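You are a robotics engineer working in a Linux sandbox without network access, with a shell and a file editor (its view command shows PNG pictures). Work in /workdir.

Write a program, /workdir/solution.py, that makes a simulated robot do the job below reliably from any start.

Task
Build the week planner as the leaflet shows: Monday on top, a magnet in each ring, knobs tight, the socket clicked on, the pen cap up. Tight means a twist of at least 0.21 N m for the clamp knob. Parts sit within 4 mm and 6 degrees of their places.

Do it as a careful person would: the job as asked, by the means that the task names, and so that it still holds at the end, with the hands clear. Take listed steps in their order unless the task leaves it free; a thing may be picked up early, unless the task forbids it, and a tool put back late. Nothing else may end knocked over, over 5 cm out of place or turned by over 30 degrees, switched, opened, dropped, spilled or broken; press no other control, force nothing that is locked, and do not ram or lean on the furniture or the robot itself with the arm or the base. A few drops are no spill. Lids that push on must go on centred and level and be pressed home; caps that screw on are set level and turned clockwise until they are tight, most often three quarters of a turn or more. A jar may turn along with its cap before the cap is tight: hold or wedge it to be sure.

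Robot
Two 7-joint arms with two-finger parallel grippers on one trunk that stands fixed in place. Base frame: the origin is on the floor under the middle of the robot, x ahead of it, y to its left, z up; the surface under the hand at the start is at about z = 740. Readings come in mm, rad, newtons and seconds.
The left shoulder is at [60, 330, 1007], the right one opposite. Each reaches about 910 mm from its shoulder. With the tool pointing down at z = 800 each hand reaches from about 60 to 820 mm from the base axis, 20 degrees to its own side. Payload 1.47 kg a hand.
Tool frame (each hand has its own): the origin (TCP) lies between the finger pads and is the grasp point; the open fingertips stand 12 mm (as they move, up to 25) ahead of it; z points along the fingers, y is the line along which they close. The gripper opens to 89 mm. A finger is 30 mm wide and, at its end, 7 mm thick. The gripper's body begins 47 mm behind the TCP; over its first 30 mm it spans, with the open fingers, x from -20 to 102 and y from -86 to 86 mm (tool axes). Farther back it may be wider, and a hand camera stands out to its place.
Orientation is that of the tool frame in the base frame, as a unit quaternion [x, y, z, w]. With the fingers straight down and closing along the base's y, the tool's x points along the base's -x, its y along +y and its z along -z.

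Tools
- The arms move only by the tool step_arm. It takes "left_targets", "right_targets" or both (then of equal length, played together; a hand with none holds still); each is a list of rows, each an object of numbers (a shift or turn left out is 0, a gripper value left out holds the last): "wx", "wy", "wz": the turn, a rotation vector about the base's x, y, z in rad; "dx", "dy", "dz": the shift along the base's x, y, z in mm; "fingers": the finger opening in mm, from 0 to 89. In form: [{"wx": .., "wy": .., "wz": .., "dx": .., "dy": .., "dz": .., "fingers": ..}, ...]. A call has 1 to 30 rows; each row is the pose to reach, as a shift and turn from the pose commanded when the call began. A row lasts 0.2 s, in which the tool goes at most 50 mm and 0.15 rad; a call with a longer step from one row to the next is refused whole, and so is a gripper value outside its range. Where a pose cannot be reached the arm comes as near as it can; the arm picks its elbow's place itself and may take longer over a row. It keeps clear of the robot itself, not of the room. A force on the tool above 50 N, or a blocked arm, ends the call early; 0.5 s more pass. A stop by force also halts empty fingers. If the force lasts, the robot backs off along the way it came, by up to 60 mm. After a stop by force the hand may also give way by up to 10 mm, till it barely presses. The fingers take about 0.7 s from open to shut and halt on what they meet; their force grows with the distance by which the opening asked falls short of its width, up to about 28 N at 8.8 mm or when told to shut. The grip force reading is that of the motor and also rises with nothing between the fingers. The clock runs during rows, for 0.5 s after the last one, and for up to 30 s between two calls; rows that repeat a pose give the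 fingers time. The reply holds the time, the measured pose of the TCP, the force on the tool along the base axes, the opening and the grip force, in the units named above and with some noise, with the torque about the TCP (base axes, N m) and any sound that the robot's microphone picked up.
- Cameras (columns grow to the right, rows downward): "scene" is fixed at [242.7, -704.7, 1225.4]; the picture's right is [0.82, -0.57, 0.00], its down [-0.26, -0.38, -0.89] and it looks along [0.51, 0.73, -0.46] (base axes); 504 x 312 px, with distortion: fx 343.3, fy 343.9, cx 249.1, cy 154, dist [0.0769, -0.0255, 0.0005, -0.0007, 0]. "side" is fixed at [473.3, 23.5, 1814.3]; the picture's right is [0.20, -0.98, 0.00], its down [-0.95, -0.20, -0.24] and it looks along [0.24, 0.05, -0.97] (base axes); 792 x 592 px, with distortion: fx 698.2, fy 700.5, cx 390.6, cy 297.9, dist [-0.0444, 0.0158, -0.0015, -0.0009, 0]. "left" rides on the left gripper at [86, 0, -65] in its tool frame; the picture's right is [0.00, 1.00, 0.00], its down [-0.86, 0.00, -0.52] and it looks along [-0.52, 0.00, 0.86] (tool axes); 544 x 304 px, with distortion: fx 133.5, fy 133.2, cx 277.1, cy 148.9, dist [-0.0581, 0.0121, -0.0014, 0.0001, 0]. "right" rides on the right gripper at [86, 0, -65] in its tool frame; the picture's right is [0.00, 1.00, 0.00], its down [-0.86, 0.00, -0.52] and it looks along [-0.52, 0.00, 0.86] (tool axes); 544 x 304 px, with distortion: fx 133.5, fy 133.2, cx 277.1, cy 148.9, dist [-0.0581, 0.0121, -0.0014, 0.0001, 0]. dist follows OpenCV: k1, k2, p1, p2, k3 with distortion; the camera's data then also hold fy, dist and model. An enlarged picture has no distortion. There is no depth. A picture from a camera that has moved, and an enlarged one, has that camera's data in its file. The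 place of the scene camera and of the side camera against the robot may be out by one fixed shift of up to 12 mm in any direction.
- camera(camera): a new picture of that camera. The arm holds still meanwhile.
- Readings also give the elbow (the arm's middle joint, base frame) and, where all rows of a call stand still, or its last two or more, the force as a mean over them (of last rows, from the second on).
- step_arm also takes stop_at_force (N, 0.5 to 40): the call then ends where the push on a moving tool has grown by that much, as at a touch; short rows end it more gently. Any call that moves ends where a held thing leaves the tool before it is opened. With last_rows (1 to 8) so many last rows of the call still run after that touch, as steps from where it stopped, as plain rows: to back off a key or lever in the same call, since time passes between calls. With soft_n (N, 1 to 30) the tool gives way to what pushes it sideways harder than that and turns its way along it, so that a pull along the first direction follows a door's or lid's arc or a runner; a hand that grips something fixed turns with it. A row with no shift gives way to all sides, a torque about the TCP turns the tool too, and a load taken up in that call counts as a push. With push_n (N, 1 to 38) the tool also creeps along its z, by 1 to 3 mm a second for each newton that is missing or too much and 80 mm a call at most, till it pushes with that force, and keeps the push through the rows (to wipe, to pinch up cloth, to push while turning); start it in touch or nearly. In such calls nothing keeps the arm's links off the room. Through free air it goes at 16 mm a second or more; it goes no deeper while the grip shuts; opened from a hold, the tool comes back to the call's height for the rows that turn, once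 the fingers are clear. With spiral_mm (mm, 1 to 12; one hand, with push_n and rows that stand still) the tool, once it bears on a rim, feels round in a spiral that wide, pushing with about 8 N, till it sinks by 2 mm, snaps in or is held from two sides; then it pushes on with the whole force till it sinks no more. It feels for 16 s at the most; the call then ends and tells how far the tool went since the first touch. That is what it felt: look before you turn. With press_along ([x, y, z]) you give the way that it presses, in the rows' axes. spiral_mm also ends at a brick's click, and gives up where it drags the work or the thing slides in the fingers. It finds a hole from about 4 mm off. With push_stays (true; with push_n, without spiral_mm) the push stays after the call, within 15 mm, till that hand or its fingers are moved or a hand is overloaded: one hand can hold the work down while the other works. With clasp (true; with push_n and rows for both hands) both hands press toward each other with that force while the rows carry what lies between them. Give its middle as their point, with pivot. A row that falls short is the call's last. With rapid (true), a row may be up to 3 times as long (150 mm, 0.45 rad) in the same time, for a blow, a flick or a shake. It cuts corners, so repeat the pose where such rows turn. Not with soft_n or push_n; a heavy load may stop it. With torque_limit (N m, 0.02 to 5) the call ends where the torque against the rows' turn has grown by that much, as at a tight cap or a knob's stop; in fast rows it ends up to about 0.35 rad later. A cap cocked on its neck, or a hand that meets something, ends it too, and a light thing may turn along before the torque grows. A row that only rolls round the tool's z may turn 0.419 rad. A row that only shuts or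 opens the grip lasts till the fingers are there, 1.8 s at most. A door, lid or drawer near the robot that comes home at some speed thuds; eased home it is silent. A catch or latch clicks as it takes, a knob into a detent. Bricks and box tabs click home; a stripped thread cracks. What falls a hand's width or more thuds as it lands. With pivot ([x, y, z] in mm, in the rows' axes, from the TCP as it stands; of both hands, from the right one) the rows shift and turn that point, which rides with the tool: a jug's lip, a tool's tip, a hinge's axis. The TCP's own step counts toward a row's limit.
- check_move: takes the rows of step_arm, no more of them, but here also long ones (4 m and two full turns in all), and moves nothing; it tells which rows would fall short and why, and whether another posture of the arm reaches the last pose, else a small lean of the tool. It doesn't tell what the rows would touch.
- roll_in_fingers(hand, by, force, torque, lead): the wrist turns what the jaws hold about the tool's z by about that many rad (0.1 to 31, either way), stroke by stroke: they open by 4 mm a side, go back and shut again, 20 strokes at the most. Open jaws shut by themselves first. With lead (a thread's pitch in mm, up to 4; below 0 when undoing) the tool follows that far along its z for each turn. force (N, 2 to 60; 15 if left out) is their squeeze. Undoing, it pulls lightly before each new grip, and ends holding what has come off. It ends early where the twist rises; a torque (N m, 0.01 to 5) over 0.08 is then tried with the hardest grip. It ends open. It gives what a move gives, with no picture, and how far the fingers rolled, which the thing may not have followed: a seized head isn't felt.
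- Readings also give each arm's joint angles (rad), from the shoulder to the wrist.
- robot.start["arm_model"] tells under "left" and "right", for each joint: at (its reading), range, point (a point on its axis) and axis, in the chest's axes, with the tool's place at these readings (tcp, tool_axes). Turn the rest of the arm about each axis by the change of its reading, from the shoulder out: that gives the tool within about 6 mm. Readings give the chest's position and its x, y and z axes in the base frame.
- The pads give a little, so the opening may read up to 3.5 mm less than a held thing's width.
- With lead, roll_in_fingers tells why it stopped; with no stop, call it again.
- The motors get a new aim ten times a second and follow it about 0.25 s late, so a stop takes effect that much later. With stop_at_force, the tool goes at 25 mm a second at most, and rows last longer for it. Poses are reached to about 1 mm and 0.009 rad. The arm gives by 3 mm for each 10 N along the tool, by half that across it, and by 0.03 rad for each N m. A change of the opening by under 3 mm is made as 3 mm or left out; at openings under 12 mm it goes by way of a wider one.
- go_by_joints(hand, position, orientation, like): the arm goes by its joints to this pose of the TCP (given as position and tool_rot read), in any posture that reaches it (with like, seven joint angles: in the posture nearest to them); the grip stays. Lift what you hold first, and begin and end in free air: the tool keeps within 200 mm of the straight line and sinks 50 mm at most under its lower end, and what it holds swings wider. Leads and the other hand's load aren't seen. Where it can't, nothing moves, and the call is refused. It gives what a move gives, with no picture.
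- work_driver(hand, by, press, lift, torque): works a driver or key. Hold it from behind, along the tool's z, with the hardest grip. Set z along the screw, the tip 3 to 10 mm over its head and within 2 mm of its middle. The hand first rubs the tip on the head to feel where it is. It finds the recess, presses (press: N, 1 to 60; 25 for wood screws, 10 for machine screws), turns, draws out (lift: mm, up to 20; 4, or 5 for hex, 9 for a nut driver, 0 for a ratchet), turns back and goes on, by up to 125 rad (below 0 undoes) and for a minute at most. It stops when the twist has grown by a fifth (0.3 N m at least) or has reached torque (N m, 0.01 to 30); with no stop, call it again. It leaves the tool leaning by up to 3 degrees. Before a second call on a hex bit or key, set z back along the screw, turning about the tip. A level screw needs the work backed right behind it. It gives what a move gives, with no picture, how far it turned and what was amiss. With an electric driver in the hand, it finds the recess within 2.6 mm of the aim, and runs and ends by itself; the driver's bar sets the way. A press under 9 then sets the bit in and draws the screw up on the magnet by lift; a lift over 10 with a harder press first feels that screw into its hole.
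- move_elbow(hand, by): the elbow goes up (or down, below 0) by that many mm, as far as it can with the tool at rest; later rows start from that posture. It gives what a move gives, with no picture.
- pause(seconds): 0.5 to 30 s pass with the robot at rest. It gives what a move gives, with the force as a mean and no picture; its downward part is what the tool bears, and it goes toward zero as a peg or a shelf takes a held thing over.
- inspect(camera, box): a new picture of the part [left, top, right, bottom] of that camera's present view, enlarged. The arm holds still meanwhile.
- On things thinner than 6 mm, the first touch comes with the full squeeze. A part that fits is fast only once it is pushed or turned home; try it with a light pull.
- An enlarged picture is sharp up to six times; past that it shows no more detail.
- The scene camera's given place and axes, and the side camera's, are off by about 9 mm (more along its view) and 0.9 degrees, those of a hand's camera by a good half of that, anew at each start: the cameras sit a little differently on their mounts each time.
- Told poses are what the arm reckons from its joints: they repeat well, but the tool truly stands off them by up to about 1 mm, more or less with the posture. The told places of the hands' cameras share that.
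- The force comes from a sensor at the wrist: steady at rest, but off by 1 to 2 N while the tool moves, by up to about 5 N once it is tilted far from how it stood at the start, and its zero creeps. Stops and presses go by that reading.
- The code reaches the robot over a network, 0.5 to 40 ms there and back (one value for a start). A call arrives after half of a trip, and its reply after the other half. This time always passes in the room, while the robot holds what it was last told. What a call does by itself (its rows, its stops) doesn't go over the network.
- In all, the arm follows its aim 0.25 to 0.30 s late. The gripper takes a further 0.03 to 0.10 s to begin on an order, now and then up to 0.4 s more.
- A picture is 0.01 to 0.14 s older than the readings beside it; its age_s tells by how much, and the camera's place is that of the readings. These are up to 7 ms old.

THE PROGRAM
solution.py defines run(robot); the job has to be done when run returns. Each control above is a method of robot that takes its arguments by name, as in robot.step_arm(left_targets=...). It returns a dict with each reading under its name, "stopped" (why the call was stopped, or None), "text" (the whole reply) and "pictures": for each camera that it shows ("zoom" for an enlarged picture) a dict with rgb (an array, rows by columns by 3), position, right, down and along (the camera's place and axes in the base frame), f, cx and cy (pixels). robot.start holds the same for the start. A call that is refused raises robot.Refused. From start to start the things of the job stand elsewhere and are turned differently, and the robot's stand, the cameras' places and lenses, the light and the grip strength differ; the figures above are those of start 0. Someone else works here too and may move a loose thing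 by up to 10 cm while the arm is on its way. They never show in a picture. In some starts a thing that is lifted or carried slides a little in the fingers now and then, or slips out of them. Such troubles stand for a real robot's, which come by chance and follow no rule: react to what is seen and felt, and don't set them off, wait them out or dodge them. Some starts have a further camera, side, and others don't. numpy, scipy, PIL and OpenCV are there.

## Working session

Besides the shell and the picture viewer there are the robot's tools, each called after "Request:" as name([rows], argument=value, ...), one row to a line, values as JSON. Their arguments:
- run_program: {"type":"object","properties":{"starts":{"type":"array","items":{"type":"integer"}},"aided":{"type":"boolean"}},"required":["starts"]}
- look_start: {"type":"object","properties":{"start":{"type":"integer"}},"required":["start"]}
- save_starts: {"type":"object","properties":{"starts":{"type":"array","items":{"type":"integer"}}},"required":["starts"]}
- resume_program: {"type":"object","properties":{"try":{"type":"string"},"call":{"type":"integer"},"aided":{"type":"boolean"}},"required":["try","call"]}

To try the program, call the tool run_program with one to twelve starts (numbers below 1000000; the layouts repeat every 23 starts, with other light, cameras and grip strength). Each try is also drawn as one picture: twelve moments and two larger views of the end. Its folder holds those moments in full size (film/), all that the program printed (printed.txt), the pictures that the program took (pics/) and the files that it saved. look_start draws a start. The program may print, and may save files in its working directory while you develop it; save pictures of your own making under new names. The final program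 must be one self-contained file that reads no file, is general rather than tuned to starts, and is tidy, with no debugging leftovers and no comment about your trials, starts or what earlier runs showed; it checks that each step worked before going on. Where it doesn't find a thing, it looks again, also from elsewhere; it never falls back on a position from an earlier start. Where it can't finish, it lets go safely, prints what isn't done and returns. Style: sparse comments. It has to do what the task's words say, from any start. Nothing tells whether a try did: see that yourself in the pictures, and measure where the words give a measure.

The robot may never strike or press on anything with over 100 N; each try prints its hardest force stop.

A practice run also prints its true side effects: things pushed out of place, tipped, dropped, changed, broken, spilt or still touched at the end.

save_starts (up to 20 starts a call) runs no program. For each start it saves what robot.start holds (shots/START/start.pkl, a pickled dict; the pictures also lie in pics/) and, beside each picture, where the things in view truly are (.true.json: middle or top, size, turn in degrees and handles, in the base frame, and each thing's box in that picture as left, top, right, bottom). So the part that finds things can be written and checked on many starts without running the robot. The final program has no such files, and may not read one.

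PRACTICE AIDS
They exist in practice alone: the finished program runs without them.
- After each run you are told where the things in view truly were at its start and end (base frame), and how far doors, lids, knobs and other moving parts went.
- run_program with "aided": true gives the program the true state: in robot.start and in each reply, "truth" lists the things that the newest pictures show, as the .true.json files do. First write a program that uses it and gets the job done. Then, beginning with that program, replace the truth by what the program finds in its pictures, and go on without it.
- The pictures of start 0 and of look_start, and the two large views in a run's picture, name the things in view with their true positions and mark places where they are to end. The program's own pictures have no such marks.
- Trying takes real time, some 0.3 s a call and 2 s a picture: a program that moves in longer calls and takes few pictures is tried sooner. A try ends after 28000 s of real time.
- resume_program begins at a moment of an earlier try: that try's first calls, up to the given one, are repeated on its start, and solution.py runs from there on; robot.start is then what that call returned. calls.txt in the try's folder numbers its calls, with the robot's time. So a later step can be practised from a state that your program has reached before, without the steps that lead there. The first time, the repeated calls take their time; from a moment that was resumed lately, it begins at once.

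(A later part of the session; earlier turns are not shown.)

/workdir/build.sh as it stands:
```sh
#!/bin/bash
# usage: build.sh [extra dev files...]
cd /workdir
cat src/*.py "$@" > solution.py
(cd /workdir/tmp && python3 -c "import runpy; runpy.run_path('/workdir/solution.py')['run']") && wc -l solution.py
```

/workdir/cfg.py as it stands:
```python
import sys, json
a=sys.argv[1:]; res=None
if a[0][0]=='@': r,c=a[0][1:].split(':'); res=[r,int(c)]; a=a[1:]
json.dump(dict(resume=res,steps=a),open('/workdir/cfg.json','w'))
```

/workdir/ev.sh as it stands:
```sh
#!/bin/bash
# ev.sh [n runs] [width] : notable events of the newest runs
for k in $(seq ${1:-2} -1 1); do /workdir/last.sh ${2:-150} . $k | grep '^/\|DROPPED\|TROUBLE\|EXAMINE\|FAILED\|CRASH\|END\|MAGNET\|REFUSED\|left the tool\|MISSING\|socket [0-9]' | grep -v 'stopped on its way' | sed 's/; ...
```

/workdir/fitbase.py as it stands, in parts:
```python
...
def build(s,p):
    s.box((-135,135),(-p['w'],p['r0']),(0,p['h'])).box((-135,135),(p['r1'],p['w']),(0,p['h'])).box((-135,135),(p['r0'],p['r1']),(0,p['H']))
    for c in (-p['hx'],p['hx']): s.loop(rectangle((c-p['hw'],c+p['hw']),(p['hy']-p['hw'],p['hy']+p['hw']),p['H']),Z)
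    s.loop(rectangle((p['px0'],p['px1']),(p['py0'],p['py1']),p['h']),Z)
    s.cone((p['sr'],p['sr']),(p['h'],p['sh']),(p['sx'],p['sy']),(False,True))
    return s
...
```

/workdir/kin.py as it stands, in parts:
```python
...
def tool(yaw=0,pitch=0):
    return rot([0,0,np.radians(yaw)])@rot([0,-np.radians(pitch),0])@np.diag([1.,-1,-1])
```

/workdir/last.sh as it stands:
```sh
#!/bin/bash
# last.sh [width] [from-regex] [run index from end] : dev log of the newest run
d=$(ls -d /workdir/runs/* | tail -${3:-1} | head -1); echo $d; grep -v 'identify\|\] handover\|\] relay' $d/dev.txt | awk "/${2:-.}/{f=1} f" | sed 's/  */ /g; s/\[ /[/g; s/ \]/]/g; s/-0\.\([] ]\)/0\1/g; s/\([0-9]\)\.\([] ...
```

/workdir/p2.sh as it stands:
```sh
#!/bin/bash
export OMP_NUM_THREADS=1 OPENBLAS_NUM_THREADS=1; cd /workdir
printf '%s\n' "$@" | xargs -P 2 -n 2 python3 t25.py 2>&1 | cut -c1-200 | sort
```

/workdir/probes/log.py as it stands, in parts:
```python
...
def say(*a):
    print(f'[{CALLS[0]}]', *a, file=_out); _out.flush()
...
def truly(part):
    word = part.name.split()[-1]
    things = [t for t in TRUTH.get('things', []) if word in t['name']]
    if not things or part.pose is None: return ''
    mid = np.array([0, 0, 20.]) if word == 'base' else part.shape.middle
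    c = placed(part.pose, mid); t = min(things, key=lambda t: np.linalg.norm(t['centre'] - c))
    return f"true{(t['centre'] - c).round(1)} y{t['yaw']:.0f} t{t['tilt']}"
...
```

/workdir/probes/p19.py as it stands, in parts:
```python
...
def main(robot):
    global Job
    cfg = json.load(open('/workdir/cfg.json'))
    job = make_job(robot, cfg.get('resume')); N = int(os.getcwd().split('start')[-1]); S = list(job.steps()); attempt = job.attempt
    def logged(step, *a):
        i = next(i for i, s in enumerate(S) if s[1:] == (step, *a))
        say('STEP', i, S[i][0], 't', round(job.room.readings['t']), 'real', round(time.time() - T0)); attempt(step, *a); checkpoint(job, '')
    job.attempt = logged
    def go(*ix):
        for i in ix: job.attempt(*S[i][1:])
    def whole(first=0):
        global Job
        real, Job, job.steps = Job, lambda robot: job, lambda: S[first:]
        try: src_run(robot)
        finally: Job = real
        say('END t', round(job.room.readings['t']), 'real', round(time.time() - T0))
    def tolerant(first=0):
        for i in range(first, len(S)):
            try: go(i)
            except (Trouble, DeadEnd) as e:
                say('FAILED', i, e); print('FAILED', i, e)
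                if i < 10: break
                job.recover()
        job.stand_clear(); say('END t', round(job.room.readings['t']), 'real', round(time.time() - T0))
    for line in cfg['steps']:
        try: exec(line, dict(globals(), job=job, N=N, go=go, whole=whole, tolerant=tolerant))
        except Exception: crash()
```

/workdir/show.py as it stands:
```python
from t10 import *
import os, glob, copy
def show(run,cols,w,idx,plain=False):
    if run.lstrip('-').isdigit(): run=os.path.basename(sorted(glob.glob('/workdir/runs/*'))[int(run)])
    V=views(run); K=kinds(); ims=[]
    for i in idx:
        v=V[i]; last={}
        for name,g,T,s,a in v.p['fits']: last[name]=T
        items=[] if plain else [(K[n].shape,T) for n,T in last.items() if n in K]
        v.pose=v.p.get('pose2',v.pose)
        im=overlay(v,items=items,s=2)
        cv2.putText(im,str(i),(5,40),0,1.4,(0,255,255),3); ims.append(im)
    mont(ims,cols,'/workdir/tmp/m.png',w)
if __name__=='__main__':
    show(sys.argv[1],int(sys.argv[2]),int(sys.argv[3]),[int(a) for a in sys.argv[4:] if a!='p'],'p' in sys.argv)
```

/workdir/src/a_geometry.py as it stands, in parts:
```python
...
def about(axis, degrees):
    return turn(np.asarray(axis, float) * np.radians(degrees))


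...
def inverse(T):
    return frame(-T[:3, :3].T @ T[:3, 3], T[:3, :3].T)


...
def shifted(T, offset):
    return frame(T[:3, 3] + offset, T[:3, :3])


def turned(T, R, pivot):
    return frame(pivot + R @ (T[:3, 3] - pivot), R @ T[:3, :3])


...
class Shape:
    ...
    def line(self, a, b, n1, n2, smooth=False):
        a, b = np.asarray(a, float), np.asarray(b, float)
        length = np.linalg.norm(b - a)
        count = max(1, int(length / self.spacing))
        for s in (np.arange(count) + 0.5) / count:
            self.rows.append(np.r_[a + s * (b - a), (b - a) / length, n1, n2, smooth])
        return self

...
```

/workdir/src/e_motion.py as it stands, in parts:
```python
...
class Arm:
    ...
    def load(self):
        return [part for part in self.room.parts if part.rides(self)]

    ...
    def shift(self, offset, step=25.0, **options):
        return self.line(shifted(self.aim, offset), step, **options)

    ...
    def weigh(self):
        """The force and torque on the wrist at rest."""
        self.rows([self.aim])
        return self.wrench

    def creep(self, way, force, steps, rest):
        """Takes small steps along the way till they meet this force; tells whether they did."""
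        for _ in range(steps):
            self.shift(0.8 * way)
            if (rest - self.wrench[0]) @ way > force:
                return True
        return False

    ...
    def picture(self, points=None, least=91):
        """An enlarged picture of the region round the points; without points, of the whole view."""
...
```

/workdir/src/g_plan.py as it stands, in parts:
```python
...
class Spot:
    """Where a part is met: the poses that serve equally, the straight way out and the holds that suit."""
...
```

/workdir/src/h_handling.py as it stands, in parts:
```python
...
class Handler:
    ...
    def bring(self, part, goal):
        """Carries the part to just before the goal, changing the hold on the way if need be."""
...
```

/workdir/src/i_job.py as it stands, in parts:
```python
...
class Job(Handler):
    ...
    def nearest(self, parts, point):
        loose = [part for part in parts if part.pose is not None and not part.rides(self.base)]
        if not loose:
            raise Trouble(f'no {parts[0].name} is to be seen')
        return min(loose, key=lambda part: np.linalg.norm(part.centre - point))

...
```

```bash
cd /workdir && cat > mk.sh <<'E'
#!/bin/bash
# mk.sh [@run:call] "stmt"... : dev build with the steps inlined (EXTRA=probe files)
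cd /workdir; python3 cfg.py "$@"; echo "CFG = $(python3 -c "import json;print(json.load(open('cfg.json')))")" > tmp/cfg_inline.py
./build.sh probes/log.py probes/drop.py probes/p19.py $EXTRA tmp/cfg_inline.py
E
chmod +x mk.sh; sed -i "s|cfg = json.load(open('/workdir/cfg.json'))|cfg = CFG|" probes/p19.py; ./d2.sh 10 13; ./mk.sh "whole()"
```

```text
10 [624.  12.] 1:4 2:2 11:2 nolow:18 502 50s
13 [624.  28.] 1:3 2:2 11:2 nolow:18 494 53s
2437 solution.py
```

Request:
run_program(starts=[10,13,20,1], aided=true)

```text
start 10: the program ran to its end; ended at 2572 s after 1984 calls; force stops 0; side effects: none; picture: runs/046_start10/film.png
truly, at the start (base frame, mm): planner base middle [765.0, 61.0, 760.0], turned -98.0 degrees; grooved post middle [729.0, -162.0, 751.0], turned -84.0 degrees; grooved post middle [690.0, -214.0, 751.0], turned -91.0 degrees; head rail middle [713.0, -274.0, 750.0], turned -5.0 degrees; day strip middle [716.0, 355.0, 759.0], turned -90.0 degrees; pin magnet middle [602.0, 134.0, 751.0], turned -94.0 degrees; day strip middle [566.0, 308.0, 755.0], turned -79.0 degrees; pin magnet middle [651.0, 59.0, 751.0], turned -57.0 degrees; day strip middle [778.0, 349.0, 755.0], turned -97.0 degrees; pin magnet middle [521.0, 86.0, 751.0], turned -81.0 degrees; day strip middle [644.0, 355.0, 759.0], turned -90.0 degrees; pin magnet middle [607.0, -47.0, 751.0], turned -75.0 degrees; day strip middle [680.0, 355.0, 759.0], turned -90.0 degrees; pin magnet middle [535.0, -12.0, 751.0], turned -63.0 degrees; planner pen middle [825.0, 320.0, 751.0], turned -180.0 degrees; mini eraser middle [770.0, -376.0, 753.0], turned 9.0 degrees
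truly, at the end (base frame, mm): planner base middle [622.0, 11.0, 760.0], turned -91.0 degrees; grooved post middle [641.0, -104.0, 856.0], turned 89.0 degrees; grooved post middle [643.0, 126.0, 856.0], turned -91.0 degrees; head rail middle [642.0, 10.0, 944.0], turned 89.0 degrees; day strip middle [642.0, 11.0, 795.0], turned -91.0 degrees; pin magnet middle [627.0, -24.0, 797.0], turned -90.0 degrees; day strip middle [642.0, 12.0, 825.0], turned -91.0 degrees; pin magnet middle [628.0, 49.0, 826.0], turned -91.0 degrees; day strip middle [642.0, 12.0, 855.0], turned -91.0 degrees; pin magnet middle [627.0, 13.0, 881.0], turned -91.0 degrees; day strip middle [642.0, 12.0, 885.0], turned -91.0 degrees; pin magnet middle [627.0, -59.0, 854.0], turned 6.0 degrees; day strip middle [642.0, 12.0, 915.0], turned -91.0 degrees; pin magnet middle [627.0, -24.0, 915.0], turned 89.0 degrees; planner pen middle [585.0, -99.0, 836.0], turned -31.0 degrees; mini eraser middle [592.0, 71.0, 761.0], turned 89.0 degrees
The week planner is built.

start 13: the program ran to its end; ended at 2815 s after 2611 calls; force stops 0; side effects: none; picture: runs/046_start13/film.png
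truly, at the start (base frame, mm): planner base middle [715.0, 34.0, 760.0], turned -76.0 degrees; grooved post middle [727.0, -156.0, 751.0], turned -95.0 degrees; grooved post middle [692.0, -228.0, 751.0], turned -88.0 degrees; head rail middle [688.0, -289.0, 750.0], turned -2.0 degrees; day strip middle [716.0, 355.0, 759.0], turned -90.0 degrees; pin magnet middle [519.0, 143.0, 751.0], turned -88.0 degrees; day strip middle [544.0, 294.0, 755.0], turned -71.0 degrees; pin magnet middle [587.0, 122.0, 751.0], turned -93.0 degrees; day strip middle [752.0, 355.0, 759.0], turned -90.0 degrees; pin magnet middle [525.0, 41.0, 751.0], turned -88.0 degrees; day strip middle [640.0, 379.0, 759.0], turned -96.0 degrees; pin magnet middle [594.0, -75.0, 751.0], turned -88.0 degrees; day strip middle [680.0, 355.0, 759.0], turned -90.0 degrees; pin magnet middle [516.0, -2.0, 751.0], turned -117.0 degrees; planner pen middle [825.0, 320.0, 751.0], turned -180.0 degrees; mini eraser middle [823.0, -379.0, 753.0], turned 27.0 degrees
truly, at the end (base frame, mm): planner base middle [625.0, 30.0, 760.0], turned -89.0 degrees; grooved post middle [646.0, -85.0, 856.0], turned 91.0 degrees; grooved post middle [643.0, 145.0, 856.0], turned -89.0 degrees; head rail middle [644.0, 30.0, 944.0], turned 91.0 degrees; day strip middle [645.0, 30.0, 795.0], turned -89.0 degrees; pin magnet middle [519.0, 143.0, 751.0], turned -88.0 degrees; day strip middle [645.0, 30.0, 825.0], turned -89.0 degrees; pin magnet middle [624.0, 221.0, 752.0], turned -63.0 degrees; day strip middle [645.0, 30.0, 855.0], turned -89.0 degrees; pin magnet middle [663.0, -179.0, 752.0], turned -98.0 degrees; day strip middle [645.0, 31.0, 885.0], turned -89.0 degrees; pin magnet middle [543.0, -160.0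, 752.0], turned -88.0 degrees; day strip middle [645.0, 31.0, 915.0], turned -89.0 degrees; pin magnet middle [603.0, -180.0, 752.0], turned -131.0 degrees; planner pen middle [825.0, 320.0, 751.0], turned -180.0 degrees; mini eraser middle [823.0, -379.0, 753.0], turned 27.0 degrees
Stopped, as the magnet does not cling. Not done: the Monday magnet, the Tuesday magnet, the Wednesday magnet, the Thursday magnet, the Friday magnet, the eraser, the socket, the pen.

start 20: the program ran to its end; ended at 610 s after 505 calls; force stops 0; side effects: none; picture: runs/046_start20/film.png
truly, at the start (base frame, mm): planner base middle [701.0, 28.0, 760.0], turned -93.0 degrees; grooved post middle [751.0, -145.0, 751.0], turned -93.0 degrees; grooved post middle [673.0, -227.0, 751.0], turned -89.0 degrees; head rail middle [694.0, -285.0, 750.0], turned -5.0 degrees; day strip middle [716.0, 355.0, 759.0], turned -90.0 degrees; pin magnet middle [514.0, 46.0, 751.0], turned -87.0 degrees; day strip middle [575.0, 337.0, 755.0], turned -93.0 degrees; pin magnet middle [592.0, -10.0, 751.0], turned -88.0 degrees; day strip middle [786.0, 342.0, 743.0], turned -95.0 degrees; pin magnet middle [552.0, 84.0, 751.0], turned -99.0 degrees; day strip middle [624.0, 350.0, 759.0], turned -92.0 degrees; pin magnet middle [522.0, 0.0, 751.0], turned -82.0 degrees; day strip middle [680.0, 355.0, 759.0], turned -90.0 degrees; pin magnet middle [575.0, 33.0, 751.0], turned -122.0 degrees; planner pen middle [825.0, 320.0, 751.0], turned -180.0 degrees; mini eraser middle [904.0, -353.0, 753.0], turned -36.0 degrees
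truly, at the end (base frame, mm): planner base middle [624.0, 35.0, 760.0], turned -90.0 degrees; grooved post middle [644.0, -80.0, 856.0], turned 90.0 degrees; grooved post middle [645.0, 150.0, 856.0], turned -90.0 degrees; head rail middle [694.0, -285.0, 750.0], turned -5.0 degrees; day strip middle [644.0, 35.0, 795.0], turned -91.0 degrees; pin magnet middle [514.0, 46.0, 751.0], turned -87.0 degrees; day strip middle [644.0, 35.0, 825.0], turned -90.0 degrees; pin magnet middle [522.0, -161.0, 752.0], turned -104.0 degrees; day strip middle [786.0, 342.0, 743.0], turned -95.0 degrees; pin magnet middle [522.0, 239.0, 752.0], turned -84.0 degrees; day strip middle [624.0, 350.0, 759.0], turned -92.0 degrees; pin magnet middle [522.0, 0.0, 751.0], turned -82.0 degrees; day strip middle [680.0, 355.0, 759.0], turned -90.0 degrees; pin magnet middle [583.0, -159.0, 752.0], turned -137.0 degrees; planner pen middle [825.0, 320.0, 751.0], turned -180.0 degrees; mini eraser middle [904.0, -353.0, 753.0], turned -36.0 degrees
Stopped, as the Wednesday strip is out of reach. Not done: the Wednesday strip, the Tuesday strip, the Monday strip, the head rail, the right knob, the left knob, finding the rings, the Monday magnet, the Tuesday magnet, the Wednesday magnet, the Thursday magnet, the Friday magnet, the eraser, the socket, the pen.

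start 1: the program ran to its end; ended at 2478 s after 1959 calls; force stops 4, the hardest at 52 N; side effects: none; picture: runs/046_start1/film.png
truly, at the start (base frame, mm): planner base middle [703.0, 21.0, 760.0], turned -62.0 degrees; grooved post middle [691.0, -155.0, 751.0], turned -90.0 degrees; grooved post middle [689.0, -228.0, 751.0], turned -89.0 degrees; head rail middle [645.0, -279.0, 750.0], turned 3.0 degrees; day strip middle [775.0, 368.0, 755.0], turned -89.0 degrees; pin magnet middle [528.0, 147.0, 751.0], turned -100.0 degrees; day strip middle [576.0, 314.0, 755.0], turned -66.0 degrees; pin magnet middle [524.0, 100.0, 751.0], turned -114.0 degrees; day strip middle [752.0, 355.0, 759.0], turned -90.0 degrees; pin magnet middle [536.0, 33.0, 751.0], turned -92.0 degrees; day strip middle [644.0, 355.0, 759.0], turned -90.0 degrees; pin magnet middle [542.0, -5.0, 751.0], turned -91.0 degrees; day strip middle [680.0, 355.0, 759.0], turned -90.0 degrees; pin magnet middle [521.0, -87.0, 751.0], turned -92.0 degrees; planner pen middle [825.0, 320.0, 751.0], turned -180.0 degrees; mini eraser middle [886.0, -358.0, 753.0], turned -17.0 degrees
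truly, at the end (base frame, mm): planner base middle [629.0, 18.0, 760.0], turned -91.0 degrees; grooved post middle [648.0, -97.0, 856.0], turned 89.0 degrees; grooved post middle [650.0, 132.0, 856.0], turned -92.0 degrees; head rail middle [649.0, 17.0, 944.0], turned 89.0 degrees; day strip middle [649.0, 17.0, 795.0], turned -91.0 degrees; pin magnet middle [600.0, -15.0, 766.0], turned 121.0 degrees; day strip middle [649.0, 17.0, 825.0], turned -91.0 degrees; pin magnet middle [635.0, 54.0, 826.0], turned -91.0 degrees; day strip middle [649.0, 16.0, 855.0], turned -91.0 degrees; pin magnet middle [634.0, 19.0, 884.0], turned -91.0 degrees; day strip middle [648.0, 18.0, 885.0], turned -91.0 degrees; pin magnet middle [634.0, -16.0, 915.0], turned 89.0 degrees; day strip middle [648.0, 18.0, 915.0], turned -91.0 degrees; pin magnet middle [634.0, -54.0, 856.0], turned -90.0 degrees; planner pen middle [825.0, 320.0, 751.0], turned -180.0 degrees; mini eraser middle [886.0, -358.0, 753.0], turned -17.0 degrees
Stopped, as the magnet is out of reach. Not done: the Friday magnet, the eraser, the socket, the pen.
```

```bash
cd /workdir; ./ev.sh 4 150 | ./sq | awk '/^\//{n=0} n++<22'
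```

```text
/workdir/runs/046_start1
[49] ~ stopped in row 6 (left hand): the held thing left the tool
[50] ~ stopped (left hand): the held thing left the tool
[74] EXAMINE base True [642 18 762] up [0 0 1] moved [1 0] q [0.63] [21, 22, 23] true[0.3 -0.6 -1.9] y-90 t0 mm 0.30 12s
[764] MAGNET [-11.9 1 -0.1] tilt 90 yaw 90
[803] MAGNET [-11 0 -1] tilt 90 yaw 90
[844] MAGNET [-11.8 1 0.9] tilt 90 yaw 90
[883] MAGNET [-12.1 1.5 1] tilt 90 yaw 90
[1192] TROUBLE the magnet does not cling
[1234] EXAMINE magnet True [600 -178 752] up [0 0 1] moved [1 78] q [0.6] [148, 149, 150] true[-0.3 -0.3 -0.2] y162 t0 mm 0.30 14s
[1420] TROUBLE the magnet does not cling
[1456] EXAMINE magnet True [521 -159 753] up [0 0 1] moved [2 14] q [0.62] [164, 165, 166] true[0.2 0.1 -0.8] y143 t0 mm 0.30 11s
[1638] TROUBLE the magnet does not cling
[1672] EXAMINE magnet True [518 -156 753] up [0 0 1] moved [2 0] q [0.63] [180, 181, 182] true[-0.3 0.2 -0.6] y139 t0 mm 0.30 11s
[1766] TROUBLE the magnet has fallen off
[1792] EXAMINE magnet True [608 -15 754] up [0 0 1] moved [5 0] q [0.34] [195, 196, 197] true[-8.2 -0.2 11.8] y121 t100 mm 0.30 10s
[1792] TROUBLE the magnet is out of reach
[1823] EXAMINE magnet False [622 -10 750] up [0 0.99 -0.16] moved [24 94] q [0.22] [204, 205, 206] true[-21.8 -4.8 15.8] y121 t100 mm 0.30 12s
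[1835] EXAMINE magnet True [609 -15 753] up [0 0 1] moved [5 0] q [0.34] [207, 208, 209] true[-8.5 0.2 12.5] y121 t100 mm 0.30 12s
[1835] TROUBLE the magnet is out of reach
[1863] EXAMINE magnet False [595 -18 751] up [0 0 1] moved [17 157] q [0.27] [216, 217, 218] true[5.2 2.7 15] y121 t100 mm 0.30 11s
[1875] EXAMINE magnet True [601 -15 766] up [0.74 -0.65 -0.18] moved [29 154] q [0.59] [219, 220, 221] true[-0.6 0.2 0.4] y121 t100 mm 0.30 12s
/workdir/runs/046_start10
[125] EXAMINE base True [706 64 762] up [0 0 1] moved [3 0] q [0.62] [36, 37, 38] true[0.3 -0.9 -1.2] y-98 t0 mm 0.30 10s
[138] EXAMINE magnet True [523 260 750] up [0 0 1] moved [2 65] q [0.54] [39, 40, 41] true[-0.1 -0.3 1.7] y-94 t0 mm 0.30 12s
[164] TROUBLE the post lies another way round
[198] EXAMINE post True [729 -162 751] up [0 -1 0] moved [188 180] q [0.47] [54, 55, 56] true[0.2 0 -0.2] y-84 t90 mm 0.17 23s
[897] MAGNET [-12 -0.5 0] tilt 90 yaw 90
[1036] MAGNET [-12 1 -4] tilt 90 yaw 90
[1077] MAGNET [-11.9 -1 -0.9] tilt 90 yaw 27
[1116] MAGNET [-12 -1 0.9] tilt 90 yaw 90
[1221] MAGNET [-12 0.5 2] tilt 90 yaw 89
[1246] TROUBLE the eraser is not where it was
[1272] EXAMINE eraser False [739 316 750] up [0 0 1] moved [32 180] q [0.23] [177, 178, 179] true[-197.2 -536.4 5.7] y-90 t90 mm 0.30 11s
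[1283] EXAMINE eraser False [717 297 758] up [0 -1 0] moved [8 180] q [0.14] [180, 181, 182] true[-175.5 -517 -1.6] y-90 t90 mm 0.64 12s
[1292] EXAMINE eraser False [744 317 756] up [0 -1 0] moved [5 0] q [0.17] [183, 184, 185] true[-201.9 -537 0.2] y-90 t90 mm 0.38 10s
[1302] EXAMINE eraser True [613 315 736] up [0.04 0.18 0.98] moved [47 170] q [0.34] [186, 187, 188] true[-71.1 -535.4 20] y-90 t90 mm 0.30 12s
[1302] TROUBLE the eraser is out of reach
[1331] EXAMINE eraser True [542 -220 755] up [-0.01 1 0.01] moved [1 1] q [0.46] [195, 196, 197] true[0.4 0.2 0.8] y-90 t90 mm 0.00 13s
[1461] ~ stopped in row 2 (right hand): the held thing left the tool
[1463] socket 0 6:100.6 8:100.1 9:99.7 11:99.5 12:99.3 15:98.7 16:98.6 18:98.4 18:97.5 20:96.9 22:96.6 23:96.1 24:95.5 25:94.9 26:94.2 29:94.2 31:94.2
[1464] TROUBLE the socket is not in its place
[1497] EXAMINE socket True [592 -102 784] up [-0.14 -0.12 0.98] moved [24 61] q [0.66] [218, 219, 220] mm 0.30 17s
[1518] TROUBLE the socket has not clicked on
/workdir/runs/046_start13
[936] TROUBLE the magnet does not cling
[975] EXAMINE magnet True [603 -180 751] up [0 0 1] moved [0 96] q [0.58] [118, 119, 120] true[-0.1 0 0.5] y-131 t0 mm 0.30 11s
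[1169] TROUBLE the magnet does not cling
[1207] EXAMINE magnet True [663 -179 751] up [0 0 1] moved [23 180] q [0.58] [134, 135, 136] true[-0.7 0.1 1.1] y-90 t0 mm 0.30 12s
[1404] TROUBLE the magnet does not cling
[1443] EXAMINE magnet True [663 -180 752] up [0 0 1] moved [0 0] q [0.56] [150, 151, 152] true[0.1 -0.4 0.5] y-91 t0 mm 0.30 11s
[1636] TROUBLE the magnet does not cling
[1684] EXAMINE magnet True [663 -180 751] up [0 0 1] moved [1 0] q [0.58] [166, 167, 168] true[0 -0.3 1.4] y-92 t0 mm 0.30 11s
[1877] TROUBLE the magnet does not cling
[1914] EXAMINE magnet True [663 -179 751] up [0 0 1] moved [1 1] q [0.58] [182, 183, 184] true[0 0.1 0.9] y-93 t0 mm 0.30 11s
[2112] TROUBLE the magnet does not cling
[2152] EXAMINE magnet True [663 -180 751] up [0 0 1] moved [23 180] q [0.56] [198, 199, 200] true[0.1 -0.2 1.3] y-95 t0 mm 0.30 11s
[2152] TROUBLE the right arm has no way to [644 -178 830]
[2176] EXAMINE magnet True [663 -180 751] up [0 0 1] moved [1 0] q [0.55] [207, 208, 209] true[0.1 -0.1 1.1] y-95 t0 mm 0.30 10s
[2368] TROUBLE the magnet does not cling
[2404] EXAMINE magnet True [663 -179 751] up [0 0 1] moved [1 163] q [0.56] [223, 224, 225] true[-0.8 0 1.1] y-96 t0 mm 0.30 10s
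[2597] TROUBLE the magnet does not cling
[2611] END t 2815 real 3209
/workdir/runs/046_start20
[374] TROUBLE the Wednesday strip is out of reach
[391] TROUBLE the Wednesday strip is out of reach
[407] TROUBLE the Wednesday strip is out of reach
[423] TROUBLE the Wednesday strip is out of reach
[438] TROUBLE the Wednesday strip is out of reach
[454] TROUBLE the Wednesday strip is out of reach
[470] TROUBLE the Wednesday strip is out of reach
[486] TROUBLE the Wednesday strip is out of reach
[501] TROUBLE the Wednesday strip is out of reach
[505] END t 610 real 490
```

```bash
cd /workdir && for r in 046_start13 046_start1 046_start10; do echo $r; awk '/STEP 13/,/STEP 18/' runs/$r/dev.txt | grep -B1 -A2 '  cling' | grep -v '  site\|^--' | awk '/cling/{print; c=1; next} c{print; c=0}' | cut -c1-210 | ./sq | awk -v n=$([ $r = 046_start13 ] && echo 6 || echo 26) 'NR<=n'; done; grep TAKE runs/046_start13/dev.txt | tail -8 | head -3 | ./sq;  grep TAKE runs/046_start1/dev.txt | tail -4 | ./sq; grep -B2 'above 50\|force on the tool' runs/046_start1/dev.txt | cut -c1-200 | head -14
```

```text
046_start13
[747] cling T8.5 f3.2 T0.5 f3.7 T0.5 T3.6 T1.7 [-0.1 1.5 -0.1]
[749] see magnet [108] q 0.44 s 0.44 n 137 mm 0.30 d [-0.17 0.23 -2.65] [0 -0.08 0.12]
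[769] cling T2.9 T4.1 T3.5 [-0.4 1.2 -0.4]
[771] see magnet [109] q 0.43 s 0.43 n 138 mm 0.30 d [-0.06 0.21 -2.76] [0 -0.17 0.08]
[936] TROUBLE the magnet does not cling
[936] cling T2.3 f3.6 T0.4 f3.9 T0.9 f3.5 T0.3 f4.1 T0.2 f4.2 T0.7 f3.5 T1.1 f4.5 T0.6 f3.1 T0.1 f3.6 T1.1 f4.9 T1.2 f4.6 T1.1 f4.4 T1.4 f4.4 T1.2 f3.8 T1.7 f4.3 [0 0.4 0.2]
046_start1
[761] cling T8.2 T2.2 T1.3 [-0.1 0 0.4]
[763] see magnet [115] q 0.40 s 0.40 n 136 mm 0.30 d [-0.16 -0.34 -0.45] [0 0 0.03]
[800] cling T8.5 T1.4 T1.7 [-1.5 -0.8 0.7]
[802] see magnet [121] q 0.36 s 0.36 n 150 mm 0.30 d [-0.21 -0.22 -0.84] [0 0.02 0.04]
[841] cling T8.7 T1.6 T0.9 [-0.1 0.7 0.1]
[843] see magnet [127] q 0.52 s 0.52 n 150 mm 0.30 d [-0.1 0.1 1.22] [0 0.05 0.22]
[880] cling T7.4 T0.8 T0.7 [-0.6 0.7 1]
[882] see magnet [133] q 0.46 s 0.46 n 150 mm 0.30 d [-0.2 0.28 0.67] [0 0.01 -0.02]
[1027] cling T6.6 f3.1 T0.5 f4.5 T1.3 f4.2 T0.7 f3.0 T0.7 f3.5 T0.6 f3.2 T0.3 f3.3 T0.1 f3.0 T1.6 f3.0 T0.4 f4.1 T0.0 T1.7 T-0.1 [-0.5 0.2 -0.1]
[1029] see magnet [139] q 0.34 s 0.34 n 148 mm 0.30 d [-0.03 0.59 7.15] [-0.01 0.13 0.5]
[1192] TROUBLE the magnet does not cling
[1192] cling T0.4 f4.5 T1.0 f3.9 T0.9 f3.8 T0.7 f2.4 T0.1 f3.4 T0.2 f4.5 T0.7 f4.7 T1.5 f4.5 T1.0 f3.9 T0.6 f4.6 T0.7 f4.6 T1.1 f4.6 T0.7 f4.6 T0.8 f3.3 T0.7 f3.5 [-0.2 0.3 -0.1]
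[1198] see magnet [140] q 0.20 s 0.20 n 111 mm 0.30 d [0.15 -0.14 1.38] [0 -0.01 0]
[1420] TROUBLE the magnet does not cling
[1420] cling T4.2 f2.8 T0.5 f3.7 T0.1 f3.3 T0.1 f3.5 T0.3 f4.3 T0.7 f3.9 T0.1 f3.4 T1.2 f4.6 T0.5 f3.7 T0.3 f4.0 T0.8 f3.5 T-0.3 f4.1 T0.3 f4.0 T1.0 f3.5 T0.4 f4.8 [-0.4 0 0]
[1424] see magnet [156] q 0.19 s 0.19 n 120 mm 0.30 d [0 -0.07 0.49] [-0.01 0.01 -0.01]
[1638] TROUBLE the magnet does not cling
[1638] cling T3.7 f4.0 T0.5 f3.7 T0.6 f3.8 T0.5 f4.5 T0.7 f3.6 T0.7 f3.6 T0.8 f4.9 T0.1 f4.0 T0.4 f4.8 T1.0 f4.0 T0.5 f4.8 T1.0 f4.6 T1.2 f4.0 T1.5 f5.0 T0.9 f5.1 [0 0.6 0]
[1642] see magnet [172] q 0.14 s 0.14 n 129 mm 0.30 d [-0.19 0.04 -0.35] [0.01 0.07 -0.01]
[1760] cling T3.5 f4.5 T1.9 f4.2 T0.5 f4.2 T0.5 f4.5 T0.7 f3.5 T0.2 f3.7 T0.1 T0.1 T-0.1 [-0.5 0.3 0]
[1762] see magnet [188] q 0.02 s 0.07 n 149 mm 0.30 d [0.48 -1.09 6.09] [0 -0.02 -0.02]
046_start10
[894] cling T8.4 f3.9 T0.2 f4.2 T0.2 f3.7 T0.9 f3.1 T0.8 f3.8 T0.3 T2.4 T0.6 [0.7 0.5 0.4]
[896] see magnet [136] q 0.36 s 0.36 n 141 mm 0.30 d [-0.07 -0.45 -0.5] [0 -0.06 -0.24]
[947] cling T9.1 f3.8 T0.3 T1.8 T1.0 [-0.5 0.3 -2]
[949] see magnet [142] q 0.33 s 0.33 n 150 mm 0.30 d [-0.19 -0.06 -3.39] [0 0.13 0.06]
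[966] cling T1.4 T2.5 T1.7 [-0.1 0.1 -2.1]
[968] see magnet [143] q 0.33 s 0.33 n 150 mm 0.30 d [-0.26 -0.34 -3.36] [0 0.03 -0.03]
[986] cling T2.0 T2.6 T1.9 [-0.2 0.2 -2.1]
[988] see magnet [144] q 0.38 s 0.38 n 150 mm 0.30 d [-0.15 -0.44 -3.32] [0 0.09 0.18]
[1003] cling T1.6 T2.4 T1.7 [-0.4 0.4 -1.8]
[1005] see magnet [145] q 0.37 s 0.37 n 150 mm 0.30 d [-0.1 -0.27 -3.27] [0 0.1 0.26]
[1018] cling T0.9 T2.3 T1.0 [-0.2 0.2 -1.9]
[1020] see magnet [146] q 0.37 s 0.37 n 150 mm 0.30 d [-0.2 -0.97 -3.31] [0 0.17 0.12]
[1033] cling T0.8 T1.6 T1.5 [-0.7 0.1 -1.7]
[1035] see magnet [147] q 0.38 s 0.38 n 150 mm 0.30 d [-0.16 -0.11 -3.28] [0 0.09 0.24]
[1074] cling T8.0 T1.8 T1.1 [-0.5 0.5 0.6]
[1076] see magnet [153] q 0.40 s 0.40 n 150 mm 0.30 d [-0.23 -0.15 -0.85] [0 0.14 -0.15]
[1113] cling T8.1 T0.8 T0.7 [-0.7 1.1 0.7]
[1115] see magnet [159] q 0.47 s 0.47 n 165 mm 0.30 d [-0.28 -0.26 0] [0 -0.13 -0.16]
[1218] cling T7.2 f3.5 T0.9 f3.9 T1.3 f2.6 T0.1 f3.4 T0.1 f3.3 T0.4 f3.3 T0.8 T1.0 T0.5 [-0.2 -0.6 -3.5]
[1220] see magnet [165] q 0.40 s 0.40 n 154 mm 0.30 d [-0.63 -0.59 1.27] [0 -0.12 0.09]
[975] TAKE magnet right c4.8 h[-3 0 33] o36 [519 41 773] z[0.22 0.13 -0.97] x[0.8 0.5 0.3] -> [608 -8 918] z[0.97 0 -0.26] x[-0.3 0 -1]
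[1207] TAKE magnet right c4.9 h[3 0 33] o36 [660 -181 773] z[0.22 0.13 -0.97] x[0.8 0.5 0.3] -> [608 -8 918] z[0.97 0 -0.26] x[-0.3 0 -1]
[1443] TAKE magnet right c4.9 h[-3 0 33] o36 [660 -181 773] z[0.22 0.13 -0.97] x[0.8 0.5 0.3] -> [608 -8 918] z[0.97 0 -0.26] x[-0.3 0 -1]
[883] TAKE magnet left c5.8 h[-9 0 35] o36 [524 140 775] z[0.25 0.43 -0.87] x[-0.4 -0.7 -0.5] -> [614 -14 804] z[0.87 0 -0.5] x[0.5 0 0.9]
[1234] TAKE magnet right c5.9 h[-9 0 35] o36 [593 -174 776] z[0.44 -0.23 -0.87] x[-0.8 0.4 -0.5] -> [614 -14 804] z[0.87 0 -0.5] x[0.5 0 0.9]
[1456] TAKE magnet right c5.7 h[-9 0 35] o36 [515 -153 777] z[0.35 -0.35 -0.87] x[-0.6 0.6 -0.5] -> [614 -14 804] z[0.87 0 -0.5] x[0.5 0 0.9]
[1672] TAKE magnet right c5.5 h[9 0 35] o36 [512 -150 776] z[0.36 -0.35 -0.87] x[-0.6 0.6 -0.5] -> [614 -14 804] z[0.87 0 -0.5] x[0.5 0 0.9]
[902]   see magnet [137] q 0.32 s 0.32 n 111 mm 0.30 d [-0.1   0.01  0.43] [-0.   -0.32  0.03]
[903]   site 138 q 0.55 n 403 d [-1.36 -0.26  0.6 ] [0.42 0.3  0.4 ] eye [568. -14. 907.]
[988]   ~ step_arm stopped in row 1 (left hand): the force on the tool passed its limit at 50 N (the readings are from after the stop); the commanded pose is now the measured one
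[1010]   ~ step_arm stopped in row 1 (left hand): the force on the tool passed its limit at 52 N (the readings are from after the stop); the commanded pose is now the measured one
[1011]   ~ step_arm stopped in row 1 (left hand): the force on the tool passed its limit at 50 N (the readings are from after the stop); the commanded pose is now the measured one
--
[1029]   site 139 q 0.53 n 515 d [-3.78 -1.41  0.88] [-0.18 -0.03 -0.27] eye [600. -14. 913.]
[1029]   see magnet [139] q 0.34 s 0.34 n 148 mm 0.30 d [-0.03  0.59  7.15] [-0.01  0.13  0.5 ]
[1032]   ~ step_arm stopped in row 5 (left hand): the force on the tool passed its limit at 50 N (the readings are from after the stop); the commanded pose is now the measured one
```

```bash
cd /workdir && awk '/^\[975\] TAKE/,/^\[1207\]/' runs/046_start13/dev.txt | cut -c1-260 | ./sq | head -20; awk '/^\[1234\] TAKE/,/^\[1424\]/' runs/046_start1/dev.txt | cut -c1-160 | ./sq | tail -7; python3 show.py 046_start1 3 540 138 139 140 155 156 188
```

```text
[975] TAKE magnet right c4.8 h[-3 0 33] o36 [519 41 773] z[0.22 0.13 -0.97] x[0.8 0.5 0.3] -> [608 -8 918] z[0.97 0 -0.26] x[-0.3 0 -1]
[980] see magnet [121] q 0.54 s 0.54 n 141 mm 0.30 d [2.87 -1.27 0.34] [-0.03 0.01 -0.05]
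[984] see magnet [122] q 0.23 s 0.23 n 96 mm 0.30 d [-0.23 -0.09 0.16] [0 0.04 0]
[986] see magnet [123] q 0.29 s 0.29 n 96 mm 0.30 d [0.04 -0.01 0.14] [0.04 -0.04 0]
[986] see magnet [123] q 0.31 s 0.31 n 96 mm 0.30 d [0.3 0.13 0.69] [-0.09 0.18 0]
[986] held 15.0 true[0.3 0.5 0.9] y-88 t0
[992] see magnet [124] q 0.27 s 0.27 n 96 mm 0.30 d [-0.12 0.08 -0.06] [0 0.01 0.02]
[992] see magnet [124] q 0.29 s 0.29 n 96 mm 0.30 d [-0.73 0.08 -0.39] [0 -0.08 0.02]
[993] site 125 q 0.70 n 467 d [-0.78 1.05 0.6] [-0.19 0.14 0.58] eye [489 -9 853]
[1169] TROUBLE the magnet does not cling
[1169] cling T11.6 f3.6 T0.6 f3.4 T0.3 f3.9 T0.9 f3.5 T0.5 f3.5 T0.5 f4.3 T1.1 f3.3 T0.6 f3.6 T0.6 f3.0 T0.5 f4.3 T1.4 f4.4 T0.7 f3.9 T1.4 f3.5 T0.5 f3.6 T0.8 f3.4 [0.2 0.3 -0.1]
[1175] see magnet [126] q 0.38 s 0.38 n 96 mm 0.30 d [0.02 -0.1 0.14] [0 -0.06 -0.01]
[1175] see magnet [126] q 0.38 s 0.38 n 96 mm 0.30 d [0.27 0.08 0.68] [0.15 -0.3 0]
[1180] see magnet [127] q 0.50 s 0.50 n 139 mm 0.30 d [0.09 0.22 0.42] [-0.06 0.02 0.11]
[1207] EXAMINE magnet True [663 -179 751] up [0 0 1] moved [23 180] q [0.58] [134, 135, 136] true[-0.7 0.1 1.1] y-90 t0 mm 0.30 12s
[1247] held 15.1 true[-0.7 0.1 -1.1] y162 t0
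[1253] see magnet [154] q 0.31 s 0.31 n 125 mm 0.30 d [-0.02 -0.07 -0.17] [-0.01 0.03 -0.01]
[1253] see magnet [154] q 0.32 s 0.32 n 124 mm 0.30 d [0.05 -0.1 -0.37] [-0.01 0.05 -0.02]
[1254] site 155 q 0.63 n 412 d [-2.39 -1.76 0.85] [-0.08 0.12 -0.14] eye [566 -20 907]
[1420] TROUBLE the magnet does not cling
[1420] cling T4.2 f2.8 T0.5 f3.7 T0.1 f3.3 T0.1 f3.5 T0.3 f4.3 T0.7 f3.9 T0.1 f3.4 T1.2 f4.6 T0.5 f3.7 T0.3 f4.0 T0.8 f3.5 T-0.3 f4.1 T0.3 f4.0 T1.0 f3.5 T0.4
[1424] see magnet [156] q 0.19 s 0.19 n 120 mm 0.30 d [0 -0.07 0.49] [-0.01 0.01 -0.01]
```

View /workdir/tmp/m.png

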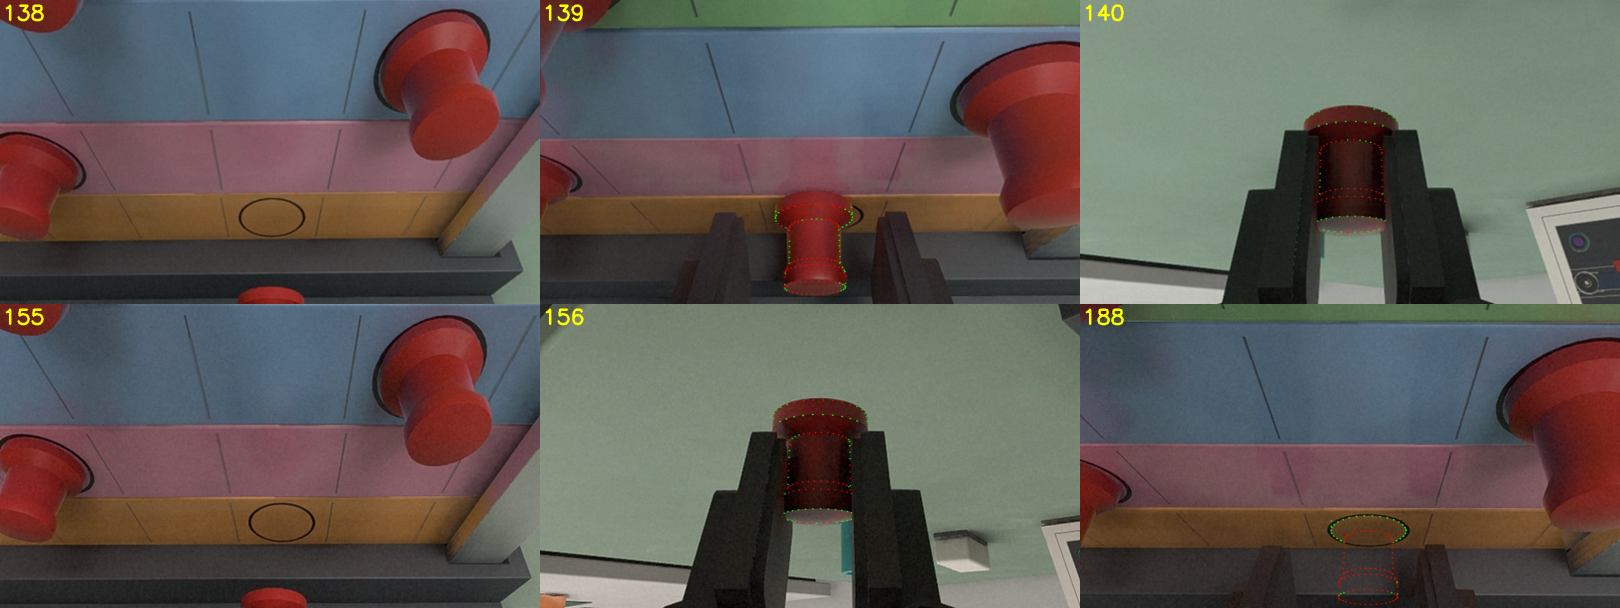

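```bash
cd /workdir && sed -n '1020,1024p' runs/046_start13/calls.txt | cut -c1-250; ls runs/046_start13/film | tr '\n' ' '
```

```text
1020 1341.3 s step_arm
1021 1342.0 s step_arm
1022 1342.7 s step_arm
1023 1343.5 s step_arm
1024 1344.2 s step_arm
00_0s.png 01_81s.png 02_136s.png 03_266s.png 04_408s.png 05_698s.png 06_892s.png 07_1274s.png 08_1566s.png 09_2135s.png 10_2492s.png 11_2815s.png 
```

View /workdir/runs/046_start13/film.png

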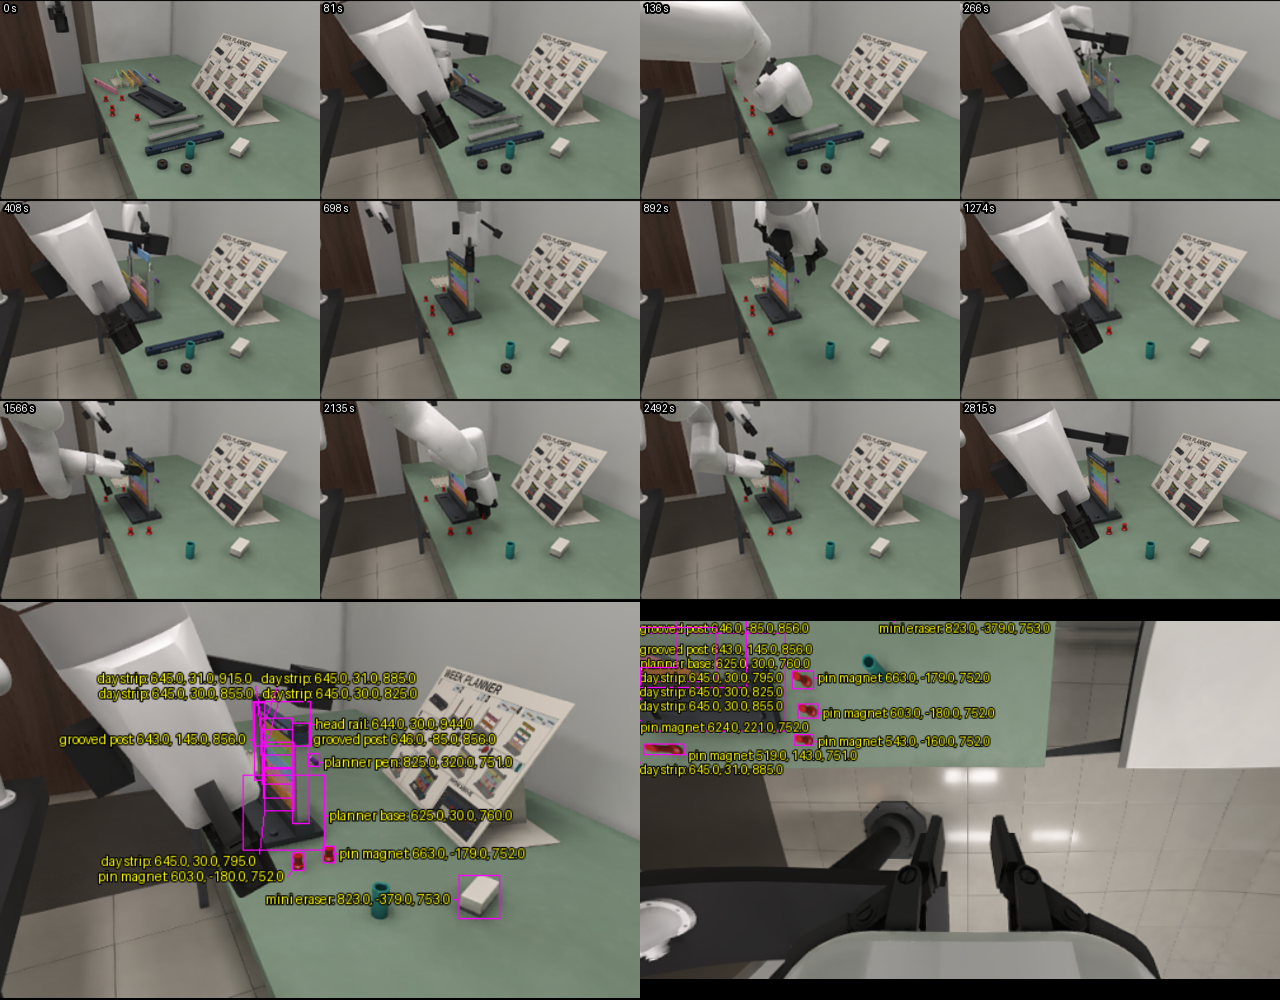

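```bash
cd /workdir
cat > probes/p20.py <<'E'
def trials(job, level, plan):
    ring = job.strips[level].pose @ job.rings[level]
    magnet, out = job.nearest(job.magnets, ring[:3, 3]), ring[:3, 2]
    spot = Spot([ring @ spin for spin in magnet.kind.spins[6::12]], 35 * out, lambda hold: hold.tool[2, 2] < -0.8)
    berth = job.bring(magnet, spot)
    arm, seated = berth.arm, berth.pose @ inverse(magnet.offset)
    rest = arm.weigh()
    def st(): return '%.1f:%.1f' % ((arm.pose - seated)[:3, 3] @ out, (arm.wrench - rest)[0] @ out)
    def pull():
        rec = []
        for _ in range(10):
            arm.shift(0.8 * out); rec.append(st())
            if (arm.wrench - rest)[0] @ out < -1.5: return 'CLING', *rec[-2:]
        return 'no', rec[-1]
    def detach(how):
        arm.creep(-out, 0.5, 10, rest[0]); a, rec = arm.aim, []
        foot = (a @ magnet.offset)[:3, 3]
        for k in range(1, 7):
            if how == 'twist': arm.line(turned(a, about(out, 1.0 * k), foot))
            if how == 'peel': arm.line(turned(a, about(Z, 1.0 * k), foot + 11 * Y))
            if how == 'down': arm.line(shifted(a, -1.3 * k * Z))
            f, t = arm.wrench - rest; rec.append('%.1f/%.2f' % (np.linalg.norm(f), np.linalg.norm(t)))
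            if np.linalg.norm(t) > 0.6 or np.linalg.norm(f) > 12: break
        arm.line(a, 2); r = pull(); say('TRIAL    ', how, *rec, *r); return r[0] == 'no'
    arm.line(shifted(seated, 8 * out), 8, stop_at_force=3)
    arm.creep(-out, 1.2, 20, rest[0]); touch = arm.aim
    a = st(); r = pull(); say('TRIAL first', a, *r); ways = itertools.cycle(['down', 'twist', 'peel'])
    for near, end in plan:
        if r[0] == 'CLING' and not any(detach(next(ways)) for _ in range(3)): break
        arm.line(shifted(touch, 28 * out), 8)
        arm.line(shifted(touch, near * out), 12)
        if end is not None: arm.line(shifted(touch, end * out), 30)
        a = st(); arm.creep(-out, 1.2, 20, rest[0]); b = st(); lat = (arm.pose - arm.aim)[1:3, 3].round(1), (arm.wrench - rest)[0, 1:].round(1)
        r = pull(); say('TRIAL', near, end, a, b, *lat, *r)
    arm.picture(); say('TRIAL base', truly(job.base), truly(magnet))
E
EXTRA=probes/p20.py ./mk.sh @044_start7:798 "trials(job,4,[(10,None),(10,1),(10,3)]*7)"
```

```text
2472 solution.py
```

Request:
resume_program(try="044_start7", call=798, aided=true)

```text
start 7: the program ran to its end; ended at 1727 s after 504 calls; force stops 0; side effects: none; picture: runs/047_start7/film.png
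truly, at the start (base frame, mm): planner base middle [699.0, 53.0, 760.0], turned -115.0 degrees; grooved post middle [714.0, -154.0, 751.0], turned -82.0 degrees; grooved post middle [696.0, -228.0, 751.0], turned -89.0 degrees; head rail middle [666.0, -284.0, 750.0], turned 4.0 degrees; day strip middle [729.0, 360.0, 759.0], turned -90.0 degrees; pin magnet middle [559.0, 146.0, 751.0], turned -70.0 degrees; day strip middle [553.0, 373.0, 755.0], turned -90.0 degrees; pin magnet middle [531.0, 94.0, 751.0], turned -107.0 degrees; day strip middle [787.0, 340.0, 743.0], turned -91.0 degrees; pin magnet middle [531.0, 46.0, 751.0], turned -88.0 degrees; day strip middle [573.0, 353.0, 743.0], turned -90.0 degrees; pin magnet middle [555.0, -9.0, 751.0], turned -87.0 degrees; day strip middle [671.0, 333.0, 759.0], turned -105.0 degrees; pin magnet middle [535.0, -97.0, 751.0], turned -76.0 degrees; planner pen middle [825.0, 320.0, 751.0], turned -180.0 degrees; mini eraser middle [879.0, -278.0, 753.0], turned -8.0 degrees
truly, at the end (base frame, mm): planner base middle [623.0, 21.0, 760.0], turned -90.0 degrees; grooved post middle [644.0, 136.0, 857.0], turned -90.0 degrees; grooved post middle [645.0, -94.0, 857.0], turned 90.0 degrees; head rail middle [644.0, 21.0, 944.0], turned 90.0 degrees; day strip middle [643.0, 22.0, 795.0], turned -90.0 degrees; pin magnet middle [521.0, 220.0, 752.0], turned -85.0 degrees; day strip middle [644.0, 21.0, 825.0], turned -90.0 degrees; pin magnet middle [531.0, 94.0, 751.0], turned -107.0 degrees; day strip middle [644.0, 22.0, 855.0], turned -90.0 degrees; pin magnet middle [606.0, -16.0, 768.0], turned 103.0 degrees; day strip middle [644.0, 22.0, 885.0], turned -90.0 degrees; pin magnet middle [561.0, -179.0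, 752.0], turned -72.0 degrees; day strip middle [645.0, 20.0, 915.0], turned -90.0 degrees; pin magnet middle [535.0, -97.0, 751.0], turned -76.0 degrees; planner pen middle [825.0, 320.0, 751.0], turned -180.0 degrees; mini eraser middle [879.0, -278.0, 753.0], turned -8.0 degrees
```

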